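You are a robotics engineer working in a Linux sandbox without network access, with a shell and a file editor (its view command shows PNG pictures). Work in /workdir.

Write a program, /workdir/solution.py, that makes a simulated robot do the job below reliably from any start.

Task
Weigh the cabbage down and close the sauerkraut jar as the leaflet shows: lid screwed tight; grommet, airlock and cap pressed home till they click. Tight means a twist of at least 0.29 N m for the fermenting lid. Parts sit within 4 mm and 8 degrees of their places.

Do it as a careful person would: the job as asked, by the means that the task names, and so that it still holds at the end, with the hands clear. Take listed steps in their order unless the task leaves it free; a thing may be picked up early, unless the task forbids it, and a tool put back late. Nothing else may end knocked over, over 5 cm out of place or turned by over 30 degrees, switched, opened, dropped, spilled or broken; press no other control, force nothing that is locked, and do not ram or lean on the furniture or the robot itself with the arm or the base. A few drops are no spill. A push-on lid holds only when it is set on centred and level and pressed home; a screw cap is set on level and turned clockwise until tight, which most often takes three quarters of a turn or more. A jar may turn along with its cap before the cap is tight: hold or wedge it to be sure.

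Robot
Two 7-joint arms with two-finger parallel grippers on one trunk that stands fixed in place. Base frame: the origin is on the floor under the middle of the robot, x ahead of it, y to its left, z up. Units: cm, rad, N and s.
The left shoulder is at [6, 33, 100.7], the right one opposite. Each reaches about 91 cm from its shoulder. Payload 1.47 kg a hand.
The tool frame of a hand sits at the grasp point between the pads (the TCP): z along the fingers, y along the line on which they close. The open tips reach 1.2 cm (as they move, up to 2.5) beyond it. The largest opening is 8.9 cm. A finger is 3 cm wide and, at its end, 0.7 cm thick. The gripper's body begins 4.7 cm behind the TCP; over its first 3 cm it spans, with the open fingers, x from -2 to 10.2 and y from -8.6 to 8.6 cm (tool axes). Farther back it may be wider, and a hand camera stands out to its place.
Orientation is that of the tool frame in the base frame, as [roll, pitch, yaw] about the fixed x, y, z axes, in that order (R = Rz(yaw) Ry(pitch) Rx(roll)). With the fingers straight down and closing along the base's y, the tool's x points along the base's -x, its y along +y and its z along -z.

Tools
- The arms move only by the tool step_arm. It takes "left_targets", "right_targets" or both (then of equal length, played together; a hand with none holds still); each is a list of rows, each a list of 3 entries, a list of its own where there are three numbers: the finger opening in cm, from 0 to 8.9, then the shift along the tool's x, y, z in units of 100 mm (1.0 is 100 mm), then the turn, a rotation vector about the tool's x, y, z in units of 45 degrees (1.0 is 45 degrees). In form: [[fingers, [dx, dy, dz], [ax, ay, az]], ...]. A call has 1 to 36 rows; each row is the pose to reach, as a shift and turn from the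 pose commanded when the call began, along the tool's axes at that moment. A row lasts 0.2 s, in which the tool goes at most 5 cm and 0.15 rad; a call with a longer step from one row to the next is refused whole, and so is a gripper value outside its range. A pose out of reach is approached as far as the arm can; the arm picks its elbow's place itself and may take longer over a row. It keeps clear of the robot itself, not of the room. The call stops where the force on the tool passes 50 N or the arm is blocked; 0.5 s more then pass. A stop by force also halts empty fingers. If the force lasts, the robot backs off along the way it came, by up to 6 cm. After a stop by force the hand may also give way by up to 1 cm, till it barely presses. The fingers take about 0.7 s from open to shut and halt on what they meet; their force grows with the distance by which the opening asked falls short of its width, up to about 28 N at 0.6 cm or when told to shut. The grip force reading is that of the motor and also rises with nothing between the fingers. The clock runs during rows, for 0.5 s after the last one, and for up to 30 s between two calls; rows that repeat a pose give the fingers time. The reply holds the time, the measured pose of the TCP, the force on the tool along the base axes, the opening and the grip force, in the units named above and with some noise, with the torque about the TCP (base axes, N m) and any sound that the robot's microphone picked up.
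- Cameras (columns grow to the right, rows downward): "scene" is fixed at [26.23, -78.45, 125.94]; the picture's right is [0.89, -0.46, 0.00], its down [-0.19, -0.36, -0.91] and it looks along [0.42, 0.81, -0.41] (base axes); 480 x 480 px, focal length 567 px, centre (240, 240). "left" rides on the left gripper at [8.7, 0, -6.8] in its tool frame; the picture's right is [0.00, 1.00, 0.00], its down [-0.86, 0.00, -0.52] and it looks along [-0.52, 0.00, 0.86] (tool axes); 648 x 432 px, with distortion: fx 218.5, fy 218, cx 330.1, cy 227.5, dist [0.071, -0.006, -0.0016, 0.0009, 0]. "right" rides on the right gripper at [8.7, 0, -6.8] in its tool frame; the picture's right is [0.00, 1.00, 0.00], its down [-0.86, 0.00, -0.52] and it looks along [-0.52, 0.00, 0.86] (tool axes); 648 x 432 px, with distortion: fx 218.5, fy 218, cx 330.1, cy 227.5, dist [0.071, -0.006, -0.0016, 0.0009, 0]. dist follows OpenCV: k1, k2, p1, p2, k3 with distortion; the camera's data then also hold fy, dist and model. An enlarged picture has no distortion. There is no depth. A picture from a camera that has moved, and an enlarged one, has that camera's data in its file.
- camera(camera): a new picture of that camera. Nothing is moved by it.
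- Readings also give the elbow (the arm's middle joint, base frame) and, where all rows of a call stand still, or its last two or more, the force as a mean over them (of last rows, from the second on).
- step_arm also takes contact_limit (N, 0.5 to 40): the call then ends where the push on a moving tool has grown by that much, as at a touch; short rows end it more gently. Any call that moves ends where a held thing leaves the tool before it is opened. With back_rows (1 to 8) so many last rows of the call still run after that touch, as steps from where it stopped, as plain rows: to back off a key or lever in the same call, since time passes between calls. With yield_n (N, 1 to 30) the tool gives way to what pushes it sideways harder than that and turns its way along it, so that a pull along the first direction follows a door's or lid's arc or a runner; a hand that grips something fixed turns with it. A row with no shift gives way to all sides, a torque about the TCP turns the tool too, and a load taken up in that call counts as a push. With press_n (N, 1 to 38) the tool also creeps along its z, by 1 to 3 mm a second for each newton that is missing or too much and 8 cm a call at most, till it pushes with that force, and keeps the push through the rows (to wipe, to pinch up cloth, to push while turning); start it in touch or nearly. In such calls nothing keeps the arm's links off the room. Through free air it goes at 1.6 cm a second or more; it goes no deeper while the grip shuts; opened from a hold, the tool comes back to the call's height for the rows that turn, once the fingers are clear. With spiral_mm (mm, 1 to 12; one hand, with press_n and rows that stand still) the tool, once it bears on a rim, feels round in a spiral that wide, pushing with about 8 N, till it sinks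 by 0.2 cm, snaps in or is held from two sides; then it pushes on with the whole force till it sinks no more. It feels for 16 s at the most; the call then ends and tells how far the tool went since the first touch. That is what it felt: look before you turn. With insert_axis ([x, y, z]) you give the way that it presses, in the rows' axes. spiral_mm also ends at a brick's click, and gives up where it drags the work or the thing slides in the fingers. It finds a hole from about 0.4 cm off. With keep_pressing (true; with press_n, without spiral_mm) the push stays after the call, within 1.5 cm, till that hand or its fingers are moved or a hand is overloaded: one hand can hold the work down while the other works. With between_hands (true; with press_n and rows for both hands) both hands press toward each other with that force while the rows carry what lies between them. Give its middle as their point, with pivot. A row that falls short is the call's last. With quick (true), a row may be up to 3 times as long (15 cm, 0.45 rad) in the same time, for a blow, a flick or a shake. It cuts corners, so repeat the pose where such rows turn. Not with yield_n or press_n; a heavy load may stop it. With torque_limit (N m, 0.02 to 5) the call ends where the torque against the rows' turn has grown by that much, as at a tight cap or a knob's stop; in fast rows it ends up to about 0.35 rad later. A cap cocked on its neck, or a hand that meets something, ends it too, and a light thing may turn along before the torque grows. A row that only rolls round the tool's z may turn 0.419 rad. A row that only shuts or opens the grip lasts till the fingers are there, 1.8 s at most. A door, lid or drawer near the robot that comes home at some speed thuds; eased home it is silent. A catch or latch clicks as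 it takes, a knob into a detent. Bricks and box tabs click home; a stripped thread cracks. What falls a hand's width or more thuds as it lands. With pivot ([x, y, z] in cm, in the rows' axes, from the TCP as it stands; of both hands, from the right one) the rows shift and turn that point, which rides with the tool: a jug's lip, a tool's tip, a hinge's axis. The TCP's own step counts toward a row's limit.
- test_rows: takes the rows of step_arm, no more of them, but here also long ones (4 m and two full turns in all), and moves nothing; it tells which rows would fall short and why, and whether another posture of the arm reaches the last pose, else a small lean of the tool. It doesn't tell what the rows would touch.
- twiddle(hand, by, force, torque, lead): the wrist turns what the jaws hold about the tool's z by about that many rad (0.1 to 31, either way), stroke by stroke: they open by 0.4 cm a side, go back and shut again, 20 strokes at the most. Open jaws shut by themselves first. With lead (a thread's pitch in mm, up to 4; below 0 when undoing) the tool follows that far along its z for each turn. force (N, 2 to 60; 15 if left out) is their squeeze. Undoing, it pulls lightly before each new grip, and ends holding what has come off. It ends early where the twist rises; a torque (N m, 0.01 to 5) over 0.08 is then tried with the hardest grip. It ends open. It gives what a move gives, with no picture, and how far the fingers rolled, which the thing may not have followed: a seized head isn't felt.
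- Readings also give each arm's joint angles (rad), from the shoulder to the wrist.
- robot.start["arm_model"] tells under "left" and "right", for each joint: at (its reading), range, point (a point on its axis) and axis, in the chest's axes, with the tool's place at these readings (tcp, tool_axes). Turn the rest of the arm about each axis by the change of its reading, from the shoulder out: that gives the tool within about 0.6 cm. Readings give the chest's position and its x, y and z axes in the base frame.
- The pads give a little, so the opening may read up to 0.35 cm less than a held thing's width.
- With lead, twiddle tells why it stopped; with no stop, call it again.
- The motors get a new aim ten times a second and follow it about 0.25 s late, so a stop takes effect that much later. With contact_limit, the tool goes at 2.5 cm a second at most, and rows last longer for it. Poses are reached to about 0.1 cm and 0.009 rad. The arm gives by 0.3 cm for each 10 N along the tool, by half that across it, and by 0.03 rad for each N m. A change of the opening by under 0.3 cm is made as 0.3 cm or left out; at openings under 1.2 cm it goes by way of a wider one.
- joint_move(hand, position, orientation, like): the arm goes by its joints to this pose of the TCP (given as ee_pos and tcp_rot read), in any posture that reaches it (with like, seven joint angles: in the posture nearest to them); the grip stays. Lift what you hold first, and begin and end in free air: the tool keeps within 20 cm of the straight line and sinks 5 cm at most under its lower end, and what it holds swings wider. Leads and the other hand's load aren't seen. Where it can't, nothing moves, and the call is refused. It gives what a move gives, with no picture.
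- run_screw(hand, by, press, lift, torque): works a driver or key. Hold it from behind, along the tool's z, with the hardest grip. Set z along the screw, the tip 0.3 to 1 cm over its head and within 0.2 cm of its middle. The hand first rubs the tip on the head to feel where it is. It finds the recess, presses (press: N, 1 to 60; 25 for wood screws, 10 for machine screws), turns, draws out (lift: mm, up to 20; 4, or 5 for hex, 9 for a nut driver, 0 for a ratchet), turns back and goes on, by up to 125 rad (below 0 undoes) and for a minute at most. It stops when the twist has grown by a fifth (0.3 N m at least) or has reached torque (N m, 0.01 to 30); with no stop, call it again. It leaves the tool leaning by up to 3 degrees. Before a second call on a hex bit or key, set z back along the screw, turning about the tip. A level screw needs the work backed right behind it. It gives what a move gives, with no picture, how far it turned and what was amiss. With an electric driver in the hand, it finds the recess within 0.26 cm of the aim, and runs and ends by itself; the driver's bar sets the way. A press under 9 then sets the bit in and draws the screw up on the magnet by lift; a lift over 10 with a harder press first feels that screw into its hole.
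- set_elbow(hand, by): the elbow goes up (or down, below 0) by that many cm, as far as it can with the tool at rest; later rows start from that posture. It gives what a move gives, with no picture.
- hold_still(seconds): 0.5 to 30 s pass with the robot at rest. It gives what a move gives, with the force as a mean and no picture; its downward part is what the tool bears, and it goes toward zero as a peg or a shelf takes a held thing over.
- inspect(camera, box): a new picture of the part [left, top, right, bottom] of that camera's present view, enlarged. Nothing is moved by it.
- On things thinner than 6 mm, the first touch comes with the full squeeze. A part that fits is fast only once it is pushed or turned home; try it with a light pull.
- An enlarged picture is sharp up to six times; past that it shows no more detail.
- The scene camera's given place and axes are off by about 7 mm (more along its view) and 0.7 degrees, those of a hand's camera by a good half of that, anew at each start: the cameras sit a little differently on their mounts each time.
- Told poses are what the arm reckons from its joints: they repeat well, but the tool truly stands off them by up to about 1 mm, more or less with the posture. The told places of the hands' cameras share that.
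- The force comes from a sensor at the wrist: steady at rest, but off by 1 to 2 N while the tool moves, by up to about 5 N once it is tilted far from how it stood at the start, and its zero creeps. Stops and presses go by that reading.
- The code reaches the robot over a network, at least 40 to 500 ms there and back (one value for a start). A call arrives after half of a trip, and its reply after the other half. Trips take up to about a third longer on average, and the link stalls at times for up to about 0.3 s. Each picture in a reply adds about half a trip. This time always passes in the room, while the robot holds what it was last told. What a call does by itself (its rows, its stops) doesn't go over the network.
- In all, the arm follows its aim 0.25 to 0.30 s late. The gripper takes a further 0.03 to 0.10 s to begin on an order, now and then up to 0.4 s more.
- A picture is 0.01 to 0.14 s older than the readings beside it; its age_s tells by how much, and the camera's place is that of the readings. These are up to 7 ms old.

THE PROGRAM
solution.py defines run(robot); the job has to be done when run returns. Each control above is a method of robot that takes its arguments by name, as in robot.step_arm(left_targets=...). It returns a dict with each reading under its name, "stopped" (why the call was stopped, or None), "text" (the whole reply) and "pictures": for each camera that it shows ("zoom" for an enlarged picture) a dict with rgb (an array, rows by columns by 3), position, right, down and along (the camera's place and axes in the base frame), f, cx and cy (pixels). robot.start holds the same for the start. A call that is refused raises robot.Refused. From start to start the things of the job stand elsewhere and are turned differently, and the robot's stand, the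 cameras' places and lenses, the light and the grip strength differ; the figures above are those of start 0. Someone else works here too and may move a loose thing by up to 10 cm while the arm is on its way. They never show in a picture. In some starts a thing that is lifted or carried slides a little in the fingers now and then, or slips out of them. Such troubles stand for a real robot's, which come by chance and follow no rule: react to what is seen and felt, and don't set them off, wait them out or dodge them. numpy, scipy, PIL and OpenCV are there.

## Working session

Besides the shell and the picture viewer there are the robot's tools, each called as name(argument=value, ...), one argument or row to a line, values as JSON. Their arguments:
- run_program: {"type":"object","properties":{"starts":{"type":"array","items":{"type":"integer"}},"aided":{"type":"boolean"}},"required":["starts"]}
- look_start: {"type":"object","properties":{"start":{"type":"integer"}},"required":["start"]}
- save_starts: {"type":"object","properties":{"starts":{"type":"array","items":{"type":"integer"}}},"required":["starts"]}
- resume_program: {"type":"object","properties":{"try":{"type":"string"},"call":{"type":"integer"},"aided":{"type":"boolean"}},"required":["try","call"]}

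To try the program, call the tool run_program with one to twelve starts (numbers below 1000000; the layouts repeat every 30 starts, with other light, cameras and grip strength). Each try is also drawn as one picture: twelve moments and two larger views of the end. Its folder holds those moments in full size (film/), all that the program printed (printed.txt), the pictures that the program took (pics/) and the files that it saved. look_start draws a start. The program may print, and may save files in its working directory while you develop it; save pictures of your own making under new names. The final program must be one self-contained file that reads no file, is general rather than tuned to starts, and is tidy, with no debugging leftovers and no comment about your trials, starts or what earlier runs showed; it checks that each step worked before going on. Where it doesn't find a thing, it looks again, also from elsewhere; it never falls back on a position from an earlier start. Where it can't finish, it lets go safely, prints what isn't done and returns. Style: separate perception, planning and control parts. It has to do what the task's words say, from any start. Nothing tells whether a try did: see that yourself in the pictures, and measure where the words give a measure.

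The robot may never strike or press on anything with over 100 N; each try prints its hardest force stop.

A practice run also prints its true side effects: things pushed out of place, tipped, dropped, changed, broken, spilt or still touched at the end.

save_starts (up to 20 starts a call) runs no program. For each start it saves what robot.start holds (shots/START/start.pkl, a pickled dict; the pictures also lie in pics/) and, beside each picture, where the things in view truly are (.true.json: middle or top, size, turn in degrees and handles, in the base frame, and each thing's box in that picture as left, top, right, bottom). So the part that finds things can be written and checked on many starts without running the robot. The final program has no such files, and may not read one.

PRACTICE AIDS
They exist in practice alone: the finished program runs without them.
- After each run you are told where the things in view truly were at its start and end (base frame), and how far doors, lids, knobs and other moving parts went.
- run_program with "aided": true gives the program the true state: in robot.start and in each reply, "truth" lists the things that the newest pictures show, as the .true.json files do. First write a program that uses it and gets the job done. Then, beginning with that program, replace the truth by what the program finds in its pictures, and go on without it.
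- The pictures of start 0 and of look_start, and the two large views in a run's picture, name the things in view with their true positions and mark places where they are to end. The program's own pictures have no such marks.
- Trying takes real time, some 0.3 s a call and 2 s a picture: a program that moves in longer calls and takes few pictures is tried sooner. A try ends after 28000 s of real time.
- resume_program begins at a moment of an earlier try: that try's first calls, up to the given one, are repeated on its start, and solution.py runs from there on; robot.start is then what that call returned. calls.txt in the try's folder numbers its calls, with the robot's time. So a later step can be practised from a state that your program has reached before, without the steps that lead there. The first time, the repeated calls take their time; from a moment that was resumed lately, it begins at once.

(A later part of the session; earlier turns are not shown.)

```bash
cd /workdir && wc -l src/*.py && cat tmp/mk.sh && cat tmp/dev.py && cat tmp/ed.py
```

```text
   81 src/a_base.py
  197 src/b_parts.py
  293 src/c_percep.py
  167 src/d_plan.py
  191 src/e_control.py
  539 src/f_job.py
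 1468 total
#!/bin/bash
cd /workdir; cat src/[a-f]_*.py > solution.py
[ -n "$1" ] && cat tmp/$1.py >> solution.py
python3 -m py_compile solution.py && wc -l solution.py

# ---------------- dev wrapper (not in the final program) ----------------
import sys as _sys, time as _time, pickle as _pickle
np.set_printoptions(precision=2,suppress=True,linewidth=170)
_T={'truth':None,'n':0,'t':0,'views':[]}
_NAMES={'jar':'sauerkraut jar','lid':'fermenting lid','grommet':'rubber grommet','cabbage':'sauerkraut jar'}
_LOG=open('log.txt','w'); _print=print
def print(*a):
    _print(*a,file=_LOG,flush=True)
    if not str(a[0]).startswith((' ','==','cpu')): _print(*a)
_call=Link.call
def _c(self,name,**kw):
    r=_call(self,name,**kw); _T['n']+=1; _T['t']=r.get('time_s',_T['t'])
    if r.get('pictures'): _T['truth']=r.get('truth'); _T['pic']=_T['n']; _T['last']=list(r['pictures'].values())[0]
    ex=[l.split('; the comm')[0].replace('the force on the tool changed by as much as was asked','CONTACT') for l in r['text'].split('\n') if name in('step_arm','joint_move') and not l.startswith(('left_','right_','chest','time_s','right joints allow','left joints allow','stops so far'))]
    if ex: print(f'      [{_T["n"]}]',ex,'z',r['right_ee_pos'][2])
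    return r
Link.call=_c
def _true(thing,pose):
    c=[t for t in _T['truth'] or [] if t['name']==_NAMES.get(thing.name,thing.name)]
    if not c: return ''
    mid=pose.carry([.25 if thing is WEIGHT else 0,0,thing.height/2]); t=min(c,key=lambda t:np.linalg.norm(t['centre']-mid))
    return f"err {mid-t['centre']} Ttilt {t.get('tilt')}"+(f" Tyaw {t['yaw']}" if thing is WEIGHT else '')
_locate=locate
def locate(view,thing,guess,*a,**k):
    p,s=_locate(view,thing,guess,*a,**k); who=_sys._getframe(1).f_code.co_name
    if who=='<listcomp>': who=_sys._getframe(2).f_code.co_name
    if who not in('notice',):
        print(f'   [{_T["n"]}] {who[:11]:11s} {thing.name[-7:]:7s} {p.place} s {s:.2f} d {p.place-guess.place} tilt {p.tilt/DEG:.1f}'+(f' yaw {p.yaw/DEG:.1f}' if not thing.round else ''),_true(thing,p))
    return p,s
_lh=locate_held
def locate_held(view,thing,guess,*a):
    p,s=_lh(view,thing,guess,*a)
    print(f'   [{_T["n"]}] HELD        {thing.name[-7:]:7s} {p.place} s {s:.2f} d {p.place-guess.place} tilt {p.tilt/DEG:.1f}'+(f' yaw {p.yaw/DEG:.1f}' if not thing.round else ''),_true(thing,p))
    return p,s
_view=Eye._view
def _v(self,pic):
    v=_view(self,pic)
    _T['views'].append(dict(n=_T['n'],meta={k:x for k,x in pic.items() if k!='rgb'},cam=(v.camera.place,v.camera.axes),tool=(self.arm.pose.place,self.arm.pose.axes),width=self.arm.width,truth=_T['truth'],who=_sys._getframe(2).f_code.co_name,held=None if not self.arm.load else (self.arm.load.thing.name,self.arm.held.place,self.arm.held.axes)))
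    return v
Eye._view=_v
def _wrap(cls,name,fmt):
    f=getattr(cls,name)
    def g(self,*a,**k):
        if name in('fit','find'): _T['target']=a[0].thing
        if name=='fit': print(f'== fit {a[0].thing.name} t {_T["t"]} call {_T["n"]}')
        r=f(self,*a,**k)
        if fmt and fmt(self,a,r): print(f'   [{_T["n"]}] {name}',fmt(self,a,r))
        return r
    setattr(cls,name,g)
_wrap(Job,'fit',None); _wrap(Job,'find',None)
_wrap(Job,'calibrate',lambda s,a,r:(s.eyes[a[0]].error.place,turn_of(s.eyes[a[0]].error.axes)/DEG,a[1].pose.place))
_wrap(Job,'read_label',lambda s,a,r:(s.jar.pose.place,s.jar.pose.yaw/DEG,len(s.board)))
_wrap(Job,'pick_up',lambda s,a,r:f'h {heading_of(a[2].grasp)/DEG:.0f}->{a[2].heading/DEG:.0f} lean {180-a[2].grasp.tilt/DEG:.0f} goal {a[2].goal.place} merit {a[2].merit:.1f} w {a[0].width} f {a[0]._reading("gripper_force")} q {a[0]._reading("joint angles")[[2,4,5]]}')
_wrap(Arm,'lower',lambda s,a,r:f'left {r:.2f} foot {(s.pose@s.held).place if s.held else None}' if s.held or r>.1 else '')
_wrap(Arm,'ease_in',lambda s,a,r:f'foot {(s.pose@s.held).place if s.held else None}')
_wrap(Arm,'press_home',lambda s,a,r:f'latched {s.link.latched} foot {(s.pose@s.held).place if s.held else s.pose.place}')
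_solve=solve_mount
def solve_mount(S,*a):
    r=_solve(S,*a); print('   mount miss %.3f'%r[2],len(S),a,r[1]); return r
_wrap(Job,'unwind',lambda s,a,r:a[0]._reading('joint angles'))
_unw=Job.unwind
def _u(self,arm): print('   UNWIND from',arm._reading('joint angles')); return _unw(self,arm)
Job.unwind=_u
_play=Arm.play
def _p(self,poses,**o):
    r=_play(self,poses,**o); f=_sys._getframe(1)
    while f.f_code.co_name not in('press_home','tighten_lid','run') and f.f_back: f=f.f_back
    if f.f_code.co_name=='press_home': print('        push',self.force,'z',self.pose.place[2],'lag %.2f'%(self.pose.place[2]-min(p.place[2] for p in poses)))
    if f.f_code.co_name=='tighten_lid' and self.order==LID.grip.order and len(poses)>3 or f.f_code.co_name=='tighten_lid' and self.twist>.1: print(f'        h {heading_of(self.pose)/DEG:.0f} z {self.pose.place[2]} Tz {self.twist} F {self._reading("wrist_force")} w {self.width}')
    return r
Arm.play=_p
def _pp(p): return None if p is None else (p.place.copy(),p.axes.copy())
def _save(job,tag):
    its=job.items+[job.jar]
    _pickle.dump(dict(items=[(_pp(i.pose),_pp(i.home),{k:v for k,v in vars(i).items() if k not in('thing','pose','home')}) for i in its],board=job.board,racks={its.index(k):v for k,v in job.racks.items()},
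        eyes=[(_pp(e.told),_pp(e.error),{k:v for k,v in e.lens.items()}) for e in job.eyes.values()],arms=[(_pp(a.aim),a.order,a.reach.__dict__) for a in (job.right,job.left)],tag=tag,latched=job.link.latched),open(f'ck_{_T["n"]}_{tag.replace(" ","_")}.pkl','wb'))
def _load(job):
    d=_T['resume']; its=job.items+[job.jar]
    for i,(p,h,v) in zip(its,d['items']): i.pose=p and Pose(*p); i.home=h and Pose(*h); vars(i).update(v)
    job.link.latched=d['latched']; job.board=d['board']; job.racks={its[k]:v for k,v in d['racks'].items()}
    for e,(t,er,l) in zip(job.eyes.values(),d['eyes']): e.told,e.error,e.lens=Pose(*t),Pose(*er),l
    for a,(aim,o,r) in zip((job.right,job.left),d['arms']): a.aim,a.order=Pose(*aim),o; a.reach.__dict__.update(r)
_gb,_fit,_tl=Job.get_bearings,Job.fit,Job.tighten_lid
Job.get_bearings=lambda s:_load(s) if 'resume' in _T else _gb(s)
def _f(s,item):
    if item.fitted: return
    _save(s,item.thing.name); _fit(s,item)
def _t(s):
    if 'resume' in _T and _T['resume']['tag'] in('grommet','airlock cup','float bell','dust cap'): return
    _save(s,'tighten'); _tl(s)
Job.fit,Job.tighten_lid=_f,_t
_run=run
def run(robot):
    t=_time.process_time()
    if robot.start['time_s']>0:
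        _T['resume']=_pickle.load(open('/workdir/tmp/resume.pkl','rb'))
        robot.start['pictures']={s:e[2] for s,e in zip(('right','left'),_T['resume']['eyes'])}
    try: _run(robot)
    finally:
        _pickle.dump(_T['views'],open('views.pkl','wb')); print('cpu %.0f s'%(_time.process_time()-t))
def sub(f,a,b):
    s=open(f).read(); assert s.count(a)==1,(f,a,s.count(a)); open(f,'w').write(s.replace(a,b))
def between(f,a,b,new):
    s=open(f).read(); assert s.count(a)==1,(a,s.count(a)); i=s.index(a); j=s.index(b,i) if b else len(s); open(f,'w').write(s[:i]+new+s[j:])
A,P,C,PL,E,J,D=['/workdir/src/'+n+'.py' for n in ('a_base','b_parts','c_percep','d_plan','e_control','f_job')]+['/workdir/tmp/dev.py']
```

```bash
cd /workdir && cat src/a_base.py src/b_parts.py
```

```text
"""Weigh the cabbage down and close the sauerkraut jar with its fermenting lid and airlock.

The parts go on in the leaflet's order: press disc, two half weights, sealing ring, lid,
grommet, airlock cup, float bell, dust cap. Only their shapes and colours are known beforehand;
all places come from the hand cameras and from touch. Units: cm, rad, N, N m.
"""
from dataclasses import dataclass, field, replace
from functools import lru_cache

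import cv2
import numpy as np
from scipy.ndimage import gaussian_filter1d
from scipy.optimize import least_squares
from scipy.spatial.transform import Rotation

# ======================================================================================
# Geometry
# ======================================================================================

UP = np.array([0.0, 0.0, 1.0])
DEG = np.pi / 180


def turn(vector):
    return Rotation.from_rotvec(vector).as_matrix()


def turn_of(matrix):
    return Rotation.from_matrix(matrix).as_rotvec()


def direction(angle):
    return np.array([np.cos(angle), np.sin(angle), 0.0])


def bearing(vector):
    return np.arctan2(vector[1], vector[0])


def wrap(angle):
    return (angle + np.pi) % (2 * np.pi) - np.pi


def apart(a, b):
    """Level distance between places."""
    return np.linalg.norm((np.asarray(a) - b)[..., :2], axis=-1)


@dataclass
class Pose:
    place: np.ndarray
    axes: np.ndarray = field(default_factory=lambda: np.eye(3))

    def __matmul__(self, other):
        return Pose(self.carry(other.place), self.axes @ other.axes)

    def carry(self, points):
        return np.asarray(points) @ self.axes.T + self.place

    def inverse(self):
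        return Pose(-self.place @ self.axes, self.axes.T)

    def shifted(self, step):
        return Pose(self.place + step, self.axes)

    def turned(self, vector, about):
        matrix = turn(vector)
        return Pose(about + matrix @ (self.place - about), matrix @ self.axes)

    @property
    def yaw(self):
        return bearing(self.axes[:, 0])

    @property
    def tilt(self):
        return np.arccos(np.clip(self.axes[2, 2], -1, 1))


def upright(place, yaw=0.0):
    return Pose(np.array(place, float), turn(UP * yaw))


# ======================================================================================
# The things of the job. A thing's frame has its origin in the middle of its foot.
# ======================================================================================

# A tint weighs the logarithms of red, green and blue; a clear edge is a step of about 1 in it.
RED = np.array([2.0, -2.0, 0.0])
GREEN = np.array([-2.0, 4.0, -2.0])
BLUE = np.array([-2.0, 0.0, 2.0])
ORANGE = np.array([1.2, 0.4, -1.6])
TAN = np.array([4.0, 0.0, -3.0])
PURPLE = np.array([1.2, -2.4, 1.2])
BRIGHT = np.array([0.8, 1.7, 0.0])
DARK = np.array([-1.0, -1.0, 0.0])


@dataclass
class Wall:
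    """An upright wall: its ground plan with outward normals, its heights, and the tint behind it."""
    points: np.ndarray
    normals: np.ndarray
    low: float
    high: float
    tint: np.ndarray


def arc(radius, count, start=0.0, end=2 * np.pi, centre=0.0):
    angles = start + (end - start) * (np.arange(count) + 0.5) / count
    normals = np.stack([np.cos(angles), np.sin(angles), 0 * angles], 1)
    return radius * normals + [centre, 0.0, 0.0], normals


def round_wall(radius, low, high, tint, count=72):
    return Wall(*arc(radius, count), low, high, tint)


def oval_wall(half_length, half_width, low, high, tint, count=48):
    points, normals = arc(1.0, count)
    normals = normals / [half_length, half_width, 1]
    return Wall(points * [half_length, half_width, 0], normals / np.linalg.norm(normals, axis=1)[:, None], low, high, tint)


def bore_wall(radius, low, high, tint, count=32):
    points, normals = arc(radius, count)
    return Wall(points, -normals, low, high, tint)


def flat_wall(half_length, distance, angle, low, high, tint, count=24):
    along = np.linspace(-half_length, half_length, count)[:, None] * direction(angle + np.pi / 2)
    return Wall(along + distance * direction(angle), np.tile(direction(angle), (count, 1)), low, high, tint)


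@dataclass
class Grip:
    width: float          # between the fingers once they hold
    opening: float        # on the way there
    order: float          # the opening to ask for
    height: float         # of the fingers' lowest corner over the foot
    aside: float = 0.0    # of the grip from the axis


@dataclass(eq=False)
class Thing:
    name: str
    radius: float
    height: float
    walls: list           # the outline that is looked for
    colour: tuple         # against the board's, as logarithms: green, red over green, blue over green
    spots: np.ndarray     # points that show this colour
    lumps: list           # the room it takes, as tubes: x, y, inner radius, outer radius, top
    grip: Grip = None
    round: bool = True


def spots_round(radius, height):
    return arc(radius, 6)[0] + UP * height


JAR_LUMPS = [(0, 0, 3.83, 4.6, 12.6), (0, 0, 4.6, 5.7, 11.0), (0, 0, 4.6, 6.5, 2.6)]
CABBAGE = Thing(
    "cabbage", 6.0, 8.6, [round_wall(4.4, 1.5, 8.6, PURPLE)],
    (-0.4, 0.45, 0.3), spots_round(2.5, 7.5), JAR_LUMPS)
JAR = Thing(
    "jar", 3.9, 12.6, [round_wall(3.83, 12.6, 12.6, PURPLE, 96)],
    CABBAGE.colour, CABBAGE.spots, JAR_LUMPS)
DISC = Thing(
    "press disc", 3.7, 3.5, [round_wall(3.7, 0.0, 0.25, BRIGHT, 96)],
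    (0.55, 0.03, -0.03), spots_round(2.2, 0.25), [(0, 0, 0, 3.7, 0.25), (0, 0, 0, 0.53, 3.5)],
    Grip(1.05, 3.5, 0.3, 2.2))
WEIGHT = Thing(
    "half weight", 3.7, 3.0,
    [Wall(*arc(3.5, 48, -1.33, 1.33, -1.8), 0.0, 1.4, TAN), flat_wall(3.2, 1.2, np.pi, 0.0, 1.4, TAN, 36)],
    (0.35, 0.19, -0.26), np.array([(x, y * side, 1.5) for x, y in ((-0.7, 2.7), (-0.6, 1.6), (0.7, 1.4)) for side in (1, -1)]),
    [(0.2, 0, 0, 1.6, 1.5), (-0.2, 2.1, 0, 1.5, 1.5), (-0.2, -2.1, 0, 1.5, 1.5), (0, 0, 0, 0.68, 3.0)],
    Grip(1.35, 3.5, 0.6, 2.15), round=False)
RING = Thing(
    "sealing ring", 4.25, 0.9, [round_wall(4.25, 0.65, 0.9, RED), bore_wall(3.4, 0.0, 0.9, RED, 48)],
    (-0.05, 0.65, -0.2), spots_round(3.85, 0.9), [(0, 0, 3.4, 4.25, 0.9)],
    Grip(0.85, 2.5, 0.2, 0.22, 3.8))
LID = Thing(
    "lid", 4.7, 3.2, [round_wall(4.7, 0.0, 1.7, GREEN), bore_wall(0.75, 3.2, 3.2, BRIGHT)],
    (0.1, -0.4, -0.31), spots_round(3.3, 1.7), [(0, 0, 0, 4.7, 1.7), (0, 0, 0, 2.1, 3.2)],
    Grip(4.05, 5.6, 3.3, 1.95))
GROMMET = Thing(
    "grommet", 1.15, 1.9, [round_wall(1.15, 0.8, 1.9, DARK, 48)],
    (-0.6, 0.05, -0.04), spots_round(0.75, 1.9), [(0, 0, 0, 1.15, 1.9)],
    Grip(1.9, 3.4, 1.4, 1.05))
CUP = Thing(
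    "airlock cup", 1.7, 7.3, [round_wall(1.72, 2.0, 7.3, ORANGE)],
    (-0.15, 0.47, -0.8), spots_round(0.8, 4.5), [(0, 0, 0, 1.72, 7.3)],
    Grip(3.4, 5.2, 2.7, 5.0))
BELL = Thing(
    "float bell", 1.2, 3.0, [round_wall(1.18, 2.95, 2.95, BRIGHT, 48)],
    (0.55, 0.03, -0.03), spots_round(0.6, 3.0), [(0, 0, 0, 1.2, 3.0)],
    Grip(2.4, 4.2, 1.7, 2.1))
CAP = Thing(
    "dust cap", 2.05, 1.2, [round_wall(2.05, 0.0, 1.1, BLUE)],
    (-0.03, -0.42, 0.47), spots_round(1.2, 1.2), [(0, 0, 0, 2.05, 1.2)],
    Grip(4.1, 5.8, 3.4, 0.25))

# In the fingers the grommet is squashed, and the bell's top lies in the hand's shadow.
IN_HAND = {GROMMET: replace(GROMMET, walls=[oval_wall(1.12, 0.88, 0.8, 1.9, DARK)]),
           BELL: replace(BELL, walls=[Wall(*arc(1.2, 24, -1.0, 1.0), 0.0, 3.0, BRIGHT)])}
CLICKING = (GROMMET, CUP, CAP)

LABEL_DISTANCE, LABEL_HALF_WIDTH, LABEL_HEIGHTS = 4.6, 2.2, (3.3, 4.3, 5.3)
IN_RACK = {GROMMET: 1.5, CUP: 0.3}    # height of the foot over the board while it stands in the rack
RACK_LUMP = (0, 0, 0, 3.0, 2.3)

# What each part is lined up with, and the height of its foot over the jar's once it is set on.
SEATS = {DISC: (JAR, 8.6), WEIGHT: (JAR, 8.85), RING: (JAR, 11.9), LID: (RING, 11.9), GROMMET: (LID, 13.75),
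         CUP: (GROMMET, 13.55), BELL: (CUP, 16.65), CAP: (CUP, 19.95)}
LID_TRAVEL = 0.5      # from set on to tight
PEG_FROM_AXIS = 1.88
THREAD_PITCH = 0.37


@dataclass(eq=False)
class Item:
    """One part of the job and where it was last seen."""
    thing: Thing
    pose: Pose = None
    home: Pose = None     # where it last stood by itself
    fitted: bool = False


# ======================================================================================
# The hand's shape, in the tool frame
# ======================================================================================

LEAN = 31 * DEG       # at this lean of the fingers the hand camera looks straight down
WIDE_OPEN = 8.9


def tool_axes(heading, lean=LEAN):
    """Fingers down and leaning out along the heading, the camera on the outer side."""
    return turn(UP * heading) @ turn([0, -lean, 0]) @ np.diag([1.0, -1.0, -1.0])


def heading_of(pose):
    return bearing(np.cross(UP, pose.axes[:, 1]))


def tip_length(opening):
    return np.sqrt(4.95 ** 2 - (opening / 2 - 1) ** 2) - 2.35


def finger_boxes(opening):
    """Pad, backing bar, joint and link of both fingers, as two opposite corners each."""
    one = np.array([[(-1.5, 0.0, -4.2), (1.5, 0.68, 0.0)], [(-0.75, 0.68, -4.5), (0.75, 1.3, -0.8)],
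                    [(-1.4, 0.55, -5.1), (1.4, 1.7, -3.9)], [(-0.7, 1.5, -7.5), (0.7, 2.5, -4.5)],
                    [(-0.7, 2.5, -7.5), (0.7, 3.5, -5.4)], [(-0.7, 3.5, -7.5), (0.7, 5.0, -6.2)]])
    one += [0, opening / 2, tip_length(opening)]
    return np.concatenate([one, one * [1, -1, 1]])


BODY_BOXES = np.array([[(-2.3, -5.2, -10), (2.3, 5.2, -4.7)], [(-3.8, -5.2, -24), (3.8, 5.2, -10)],
                       [(-5.8, -1.7, -12.4), (-3.3, 1.7, -8.4)], [(2, -2, -9.7), (11.1, 2, -6.5)]])


def box_edges(boxes, spacing):
    points = []
    for corners in boxes:
        for axis in range(3):
            spans = [corners[:, k] for k in range(3)]
            spans[axis] = np.linspace(*spans[axis], int(np.ptp(spans[axis]) / spacing) + 2)
            points.append(np.stack(np.meshgrid(*spans), -1).reshape(-1, 3))
    return np.unique(np.concatenate(points), axis=0)


@lru_cache(maxsize=None)
def hand_points(opening):
    fingers = finger_boxes(opening)
    tips = [0, 1, 6, 7]
    return np.concatenate([box_edges(fingers[tips], 0.5), box_edges(np.delete(fingers, tips, 0), 1.5),
                           box_edges(BODY_BOXES, 2.5)])
```

```bash
cd /workdir && cat src/c_percep.py
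```

```text
# ======================================================================================
# Perception
# ======================================================================================

def ball_round(thing, pose):
    """Middle and radius of a ball that holds the thing with room to spare."""
    return pose.carry(UP * thing.height / 2), np.hypot(thing.radius, thing.height / 2) + 0.9


def camera_pose(picture):
    return Pose(np.array(picture["position"], float),
                np.array([picture["right"], picture["down"], picture["along"]], float).T)


class View:
    """A picture with its camera's pose and lens."""

    def __init__(self, picture, camera, hides=None):
        self.camera = camera
        self.hides = hides or (lambda points: np.zeros(points.shape[:-1], bool))
        self.focal = np.array([picture["f"], picture.get("fy", picture["f"])])
        self.centre = np.array([picture["cx"], picture["cy"]])
        self.distortion = picture.get("dist")
        self.rgb = np.asarray(picture["rgb"], np.float32) + 12
        self.logs = np.log(cv2.GaussianBlur(self.rgb, (0, 0), 0.8))
        self.neutral = None

    def project(self, points):
        local = (np.asarray(points) - self.camera.place) @ self.camera.axes
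        flat = np.clip(local[..., :2] / np.maximum(local[..., 2:], 0.1), -2, 2)
        if self.distortion is not None:
            k1, k2, p1, p2, k3 = self.distortion
            x, y = flat[..., 0], flat[..., 1]
            r2 = x * x + y * y
            gain = 1 + r2 * (k1 + r2 * (k2 + r2 * k3))
            flat = np.stack([x * gain + 2 * p1 * x * y + p2 * (r2 + 2 * x * x),
                             y * gain + p1 * (r2 + 2 * y * y) + 2 * p2 * x * y], -1)
        return flat * self.focal + self.centre

    def shows(self, pixels):
        return np.all((pixels > 2) & (pixels < np.array(self.rgb.shape[1::-1]) - 3), axis=-1)

    @staticmethod
    def sample(image, pixels):
        """The image at pixels of shape (rows, columns, 2)."""
        maps = np.asarray(pixels - 0.5, np.float32)
        return np.concatenate([cv2.remap(image, maps[k:k + 30000], None, cv2.INTER_LINEAR,
                                         borderMode=cv2.BORDER_REPLICATE) for k in range(0, len(maps), 30000)])

    def tint_map(self, tint):
        return self.logs @ tint.astype(np.float32)

    def sees(self, points):
        return self.shows(self.project(points)) & ~self.hides(points)

    def balance(self, points):
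        """Take the commonest colour at these points as the board's."""
        points = points[self.sees(points)]
        if len(points) > 20:
            self.neutral = np.median(self.sample(self.logs, self.project(points)[:, None])[:, 0], axis=0)

    def likeness(self, colour, points):
        """How well the picture has that colour (up to 1) at points of shape (rows, columns, 3)."""
        if self.neutral is None:
            return np.ones(points.shape[:-1])
        red, green, blue = np.moveaxis(self.sample(self.logs, self.project(points)) - self.neutral, -1, 0)
        spread = 0.11 + 0.35 * np.hypot(*colour[1:])
        hue = (red - green - colour[1]) ** 2 + (blue - green - colour[2]) ** 2
        return np.exp(-0.5 * (hue / spread ** 2 + ((green - colour[0]) / 0.45) ** 2))


def silhouette(wall, places, axes, eye):
    """Where a wall meets what lies behind it: its foot on the side facing the eye, else its top."""
    normals = wall.normals @ axes.T
    points = places[:, None] + wall.points @ axes.T
    facing = np.sum((eye - points) * normals, -1) > 0
    return points + np.where(facing, wall.low, wall.high)[..., None] * axes[:, 2], normals


def outline_scores(view, thing, places, axes, gap):
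    """For each place, how much of the thing's outline shows the right step in tint (up to 1)."""
    total, count = 0.0, 0
    for wall in thing.walls:
        skip = max(1, len(wall.points) // 24)
        sparse = Wall(wall.points[::skip], wall.normals[::skip], wall.low, wall.high, wall.tint)
        points, normals = silhouette(sparse, places, axes, view.camera.place)
        tints = view.tint_map(wall.tint)
        inner, outer = view.project(points - gap * normals), view.project(points + gap * normals)
        steps = np.clip(view.sample(tints, inner) - view.sample(tints, outer), -0.5, 1) * view.shows(outer)
        total = total + steps.sum(1) * skip
        count += len(wall.points)
    return total / count


def grid(centre, half_sizes, steps):
    spans = [c + np.arange(-int(h / s), int(h / s) + 1) * s
             for c, h, s in zip(centre, half_sizes, np.broadcast_to(steps, 3))]
    return np.stack(np.meshgrid(*spans, indexing="ij"), -1).reshape(-1, 3)


def search(view, thing, places, attitudes, gap, keep=1, spacing=None):
    """The best matches among the places and attitudes, well apart, as (score, pose)."""
    found = []
    for axes in attitudes:
        alike = view.likeness(thing.colour, places[:, None] + thing.spots @ axes.T).mean(1)
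        likely = places[alike > 0.45]
        if len(likely):
            scores = outline_scores(view, thing, likely, axes, gap) * np.minimum(1, alike[alike > 0.45] / 0.8)
            found += [(scores[k], Pose(likely[k], axes)) for k in np.argsort(-scores)[:40 * keep]]
    best = []
    for score, pose in sorted(found, key=lambda match: -match[0]):
        if len(best) < keep and all(apart(pose.place, other.place) > (spacing or thing.radius) for _, other in best):
            best.append((score, pose))
    return best


def find_edges(view, wall, pose, reach):
    """Edges near a wall's outline: (outline points, their pull per cm moved, offsets in cm, found)."""
    points, normals = silhouette(wall, pose.place[None], pose.axes, view.camera.place)
    points = points[0]
    pixels = view.project(points)
    slopes = np.stack([view.project(points + 0.01 * axis) - pixels for axis in np.eye(3)], -1) / 0.01
    tangents = np.einsum("nij,nj->ni", slopes, np.cross(pose.axes[:, 2], normals))
    across = np.stack([tangents[:, 1], -tangents[:, 0]], 1) / np.linalg.norm(tangents, axis=1, keepdims=True)
    across *= np.sign(np.einsum("ni,nij,nj->n", across, slopes, normals))[:, None]
    pulls = np.einsum("ni,nij->nj", across, slopes)
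    scale = np.linalg.norm(pulls, axis=1)
    usable = view.shows(pixels) & ~view.hides(points)

    span = max(2.0, reach * np.median(scale))
    offsets = np.arange(-int(span) - 6, int(span) + 7.0)
    profiles = view.sample(view.rgb, pixels[:, None] + offsets[:, None] * across[:, None])
    steps = -4 * gaussian_filter1d(profiles, 1.3, axis=1, order=1) / gaussian_filter1d(profiles, 5, axis=1)
    steps = steps @ wall.tint
    peaks = (steps >= np.roll(steps, 1, 1)) & (steps > np.roll(steps, -1, 1)) & (np.abs(offsets) <= span)
    at = np.argmax(np.where(peaks, steps, 0) * np.exp(-0.5 * (offsets / span) ** 2), 1).clip(1, len(offsets) - 2)
    before, peak, after = (steps[np.arange(len(at)), at + k] for k in (-1, 0, 1))
    fine = offsets[at] + 0.5 * (before - after) / np.minimum(before - 2 * peak + after, -1e-6)
    found = (peak > 0.2) & (np.abs(fine) <= span + 1)
    return points[usable], (pulls / scale[:, None])[usable], (fine / scale)[usable], found[usable]


def slack(z, tilt=0.0, spin=0.5, side=2.0, heading=0.0):
    """How far a fit may move from its guess: in height, tilting along the heading, in yaw, across the heading."""
    frame = np.kron(np.eye(2), turn(UP * heading))
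    return frame @ np.diag((np.array([2.0, side, z, 0.0, tilt, spin]) + 1e-5) ** -2.0) @ frame.T


def refine(view, thing, guess, prior, reach=0.4):
    """Fit the thing's outline to the picture's edges. Gives the pose and the share of outline seen."""
    pixel = np.linalg.norm(guess.place - view.camera.place) / view.focal[0]
    noise = max(0.015, 0.7 * pixel)
    prior = prior + np.diag([0, 0, 0, 0, 0, 1e10 * thing.round])
    middle = np.array([0, 0, thing.height / 2])
    change, pose, support = np.zeros(6), guess, 0.0
    for window in np.maximum(reach * np.array([1, 1, 0.5, 0.5, 0.25, 0.25]), 4 * noise):
        points, pulls, offsets, found = (np.concatenate(column) for column in zip(
            *(find_edges(view, wall, pose, window) for wall in thing.walls)))
        if found.sum() < 10:
            return guess, 0.0
        jacobian = np.hstack([pulls, np.cross(points - pose.carry(middle), pulls)])[found]
        step = np.zeros(6)
        for tolerance in np.geomspace(window, max(2 * noise, window / 5), 6):
            weights = 1 / (1 + ((offsets[found] - jacobian @ step) / tolerance) ** 2) ** 2 / (4 * noise) ** 2
            step = np.linalg.solve(jacobian.T * weights @ jacobian + prior,
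                                   jacobian.T @ (weights * offsets[found]) - prior @ change)
        change += step
        pose = guess.turned(change[3:], guess.carry(middle)).shifted(change[:3])
        support = np.sum(np.abs(offsets[found] - jacobian @ step) < 2.5 * noise) / len(found)
    return pose, support


def locate(view, thing, guess, doubt, loose_z=0.15, spin=0.5):
    """The thing's pose within `doubt` cm of the guess, and the share of its outline seen."""
    step = max(0.1, doubt / 10)
    yaws = [0.0] if thing.round or not spin else np.arange(-20, 21, 4) * DEG
    matches = search(view, thing, grid(guess.place, (doubt, doubt, 0), step),
                     [turn(UP * yaw) @ guess.axes for yaw in yaws], 1.5 * step, keep=3, spacing=2.2 * step)
    fits = [refine(view, thing, start, slack(loose_z, spin=spin), 2.5 * step) for _, start in matches]
    return max(fits + [(guess, 0.0)], key=lambda fit: fit[1])


def locate_held(view, thing, guess, heading):
    """The same for a thing between the fingers, which can slide along their faces but not across."""
    shape = IN_HAND.get(thing, thing)
    kept = refine(view, shape, guess, slack(0.05, 0.0, 0.0, 0.05, heading), 0.2)
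    slid = [refine(view, shape, guess.shifted(-UP * drop), slack(0.2, 0.03, 0.1, 0.05, heading), 0.5) for drop in (0, 0.4)]
    return max([kept] + slid, key=lambda fit: fit[1] + 0.15 * (fit is kept))


def discover(view, thing, places, taken=()):
    """The thing's pose if it stands upright at one of the places and not on a taken one."""
    yaws = [0.0] if thing.round else np.arange(0, 360, 15) * DEG
    places = places[view.shows(view.project(places))]
    if not len(places):
        return None
    best, best_score = None, 0.5
    for score, guess in search(view, thing, places, [turn(UP * yaw) for yaw in yaws], 0.45, keep=4):
        pose, support = refine(view, thing, guess, slack(0.3), reach=0.6)
        if score * support > best_score and all(apart(pose.place, other) > 1.5 for other in taken):
            best, best_score = pose, score * support
    return best


def label_bearing(view, jar):
    """The way that the jar's label faces, if the view shows it."""
    angles = np.arange(0, 360) * DEG
    across = LABEL_HALF_WIDTH + np.array([-1.6, -0.6, -0.2, 0.2, 0.6])
    local = np.array([(LABEL_DISTANCE, side * y, z) for y in across for side in (1, -1) for z in LABEL_HEIGHTS])
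    points = np.stack([upright(jar, angle).carry(local) for angle in angles])
    pale = -view.sample(view.tint_map(PURPLE - BRIGHT / 2), view.project(points)).reshape(len(angles), len(across), -1)
    scores = np.clip(pale[:, :3].mean(1) - pale[:, 3:].mean(1), -1, 2).mean(1)
    sight = view.camera.place - points.mean(1)
    facing = np.einsum("ni,ni->n", np.stack([direction(a) for a in angles]), sight) > 0.25 * np.linalg.norm(sight, axis=1)
    scores *= facing & view.sees(points).all(1)
    return angles[np.argmax(scores)] if scores.max() > 0.45 else None


def board_area(view, near):
    """Points, 1 cm apart, of the board on which the thing at `near` stands."""
    view.balance(np.concatenate([arc(radius, 48)[0] + near for radius in (5.3, 6.0)]))
    points = grid(near, (60, 60, 0), 1.0).reshape(121, 121, 3)
    plain = (view.likeness((0, 0, 0), points) > 0.55) & view.sees(points)
    plain = cv2.morphologyEx(plain.astype(np.uint8), cv2.MORPH_OPEN, np.ones((3, 3), np.uint8))
    _, patches = cv2.connectedComponents(plain)
    touching = patches[(apart(points, near) < 9) & (plain > 0)]
    if not len(touching):
        return points[apart(points, near) < 9]
    hull = cv2.convexHull(cv2.findNonZero((patches == np.bincount(touching).argmax()).astype(np.uint8)))
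    return points[cv2.fillConvexPoly(np.zeros_like(plain), hull, 1) > 0]


def solve_mount(sightings, height, doubt):
    """The camera's true pose in its told frame, from (told camera pose, seen place) of one fixed point.

    That point's height is known within `doubt`. Also gives its place and the worst miss."""
    local = [camera.inverse().carry(place) for camera, place in sightings]

    def misses(guess):
        mount = Pose(guess[:3], turn(guess[3:6]))
        places = [(camera @ mount).carry(point) - guess[6:] for (camera, _), point in zip(sightings, local)]
        return np.concatenate([np.ravel(places) / 0.05, guess[:3] / 0.6, guess[3:6] / 0.008,
                               (guess[8:] - height) / doubt])

    best = least_squares(misses, np.concatenate([np.zeros(6), sightings[0][1]])).x
    return Pose(best[:3], turn(best[3:6])), best[6:], 0.05 * np.abs(misses(best)[:-7]).max()


class Eye:
    """The camera on one hand."""

    def __init__(self, link, arm):
        self.link, self.arm = link, arm
        self.lens = link.start["pictures"][arm.side]
        self.told = arm.pose.inverse() @ camera_pose(self.lens)
        self.error = Pose(np.zeros(3))

    def tool_for(self, target, distance, heading, lean=LEAN):
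        """The tool's pose that has the camera look straight at the target."""
        axes = tool_axes(heading, lean)
        mount = self.told @ self.error
        return Pose(target - axes @ mount.carry([0, 0, distance]), axes)

    def wide(self):
        return self._view(self.link.call("camera", camera=self.arm.side)["pictures"][self.arm.side])

    def close_up(self, *balls):
        """An enlarged view that holds the balls, each given as (middle, radius)."""
        whole = View(self.lens, self.arm.pose @ self.told @ self.error)
        corners = np.concatenate([middle + radius * np.concatenate([whole.camera.axes.T[:2], -whole.camera.axes.T[:2]])
                                  for middle, radius in balls])
        pixels = whole.project(corners)
        size = np.array(whole.rgb.shape[1::-1], float)
        half = size / 2 * np.clip(np.max(np.ptp(pixels, axis=0) / size), 1 / 6, 1)
        middle = np.clip((pixels.min(0) + pixels.max(0)) / 2, half, size - half)
        box = [int(round(v)) for v in (*(middle - half), *(middle + half))]
        return self._view(self.link.call("inspect", camera=self.arm.side, box=box)["pictures"]["zoom"])

    def _view(self, picture):
        camera = Pose(self.arm.pose.carry(self.told.place), camera_pose(picture).axes) @ self.error
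        to_tool = self.arm.pose.inverse()
        boxes = np.sort(finger_boxes(self.arm.width), axis=1) + [[-0.08], [0.08]]
        origin = to_tool.carry(camera.place)

        def hides(points):
            rays = (to_tool.carry(points) - origin)[..., None, None, :] + 1e-9
            crossings = np.sort((boxes - origin) / rays, axis=-2)
            enter, leave = crossings[..., 0, :].max(-1), crossings[..., 1, :].min(-1)
            return np.any((enter < leave) & (enter < 1) & (leave > 0), axis=-1)

        return View(picture, camera, hides)
```

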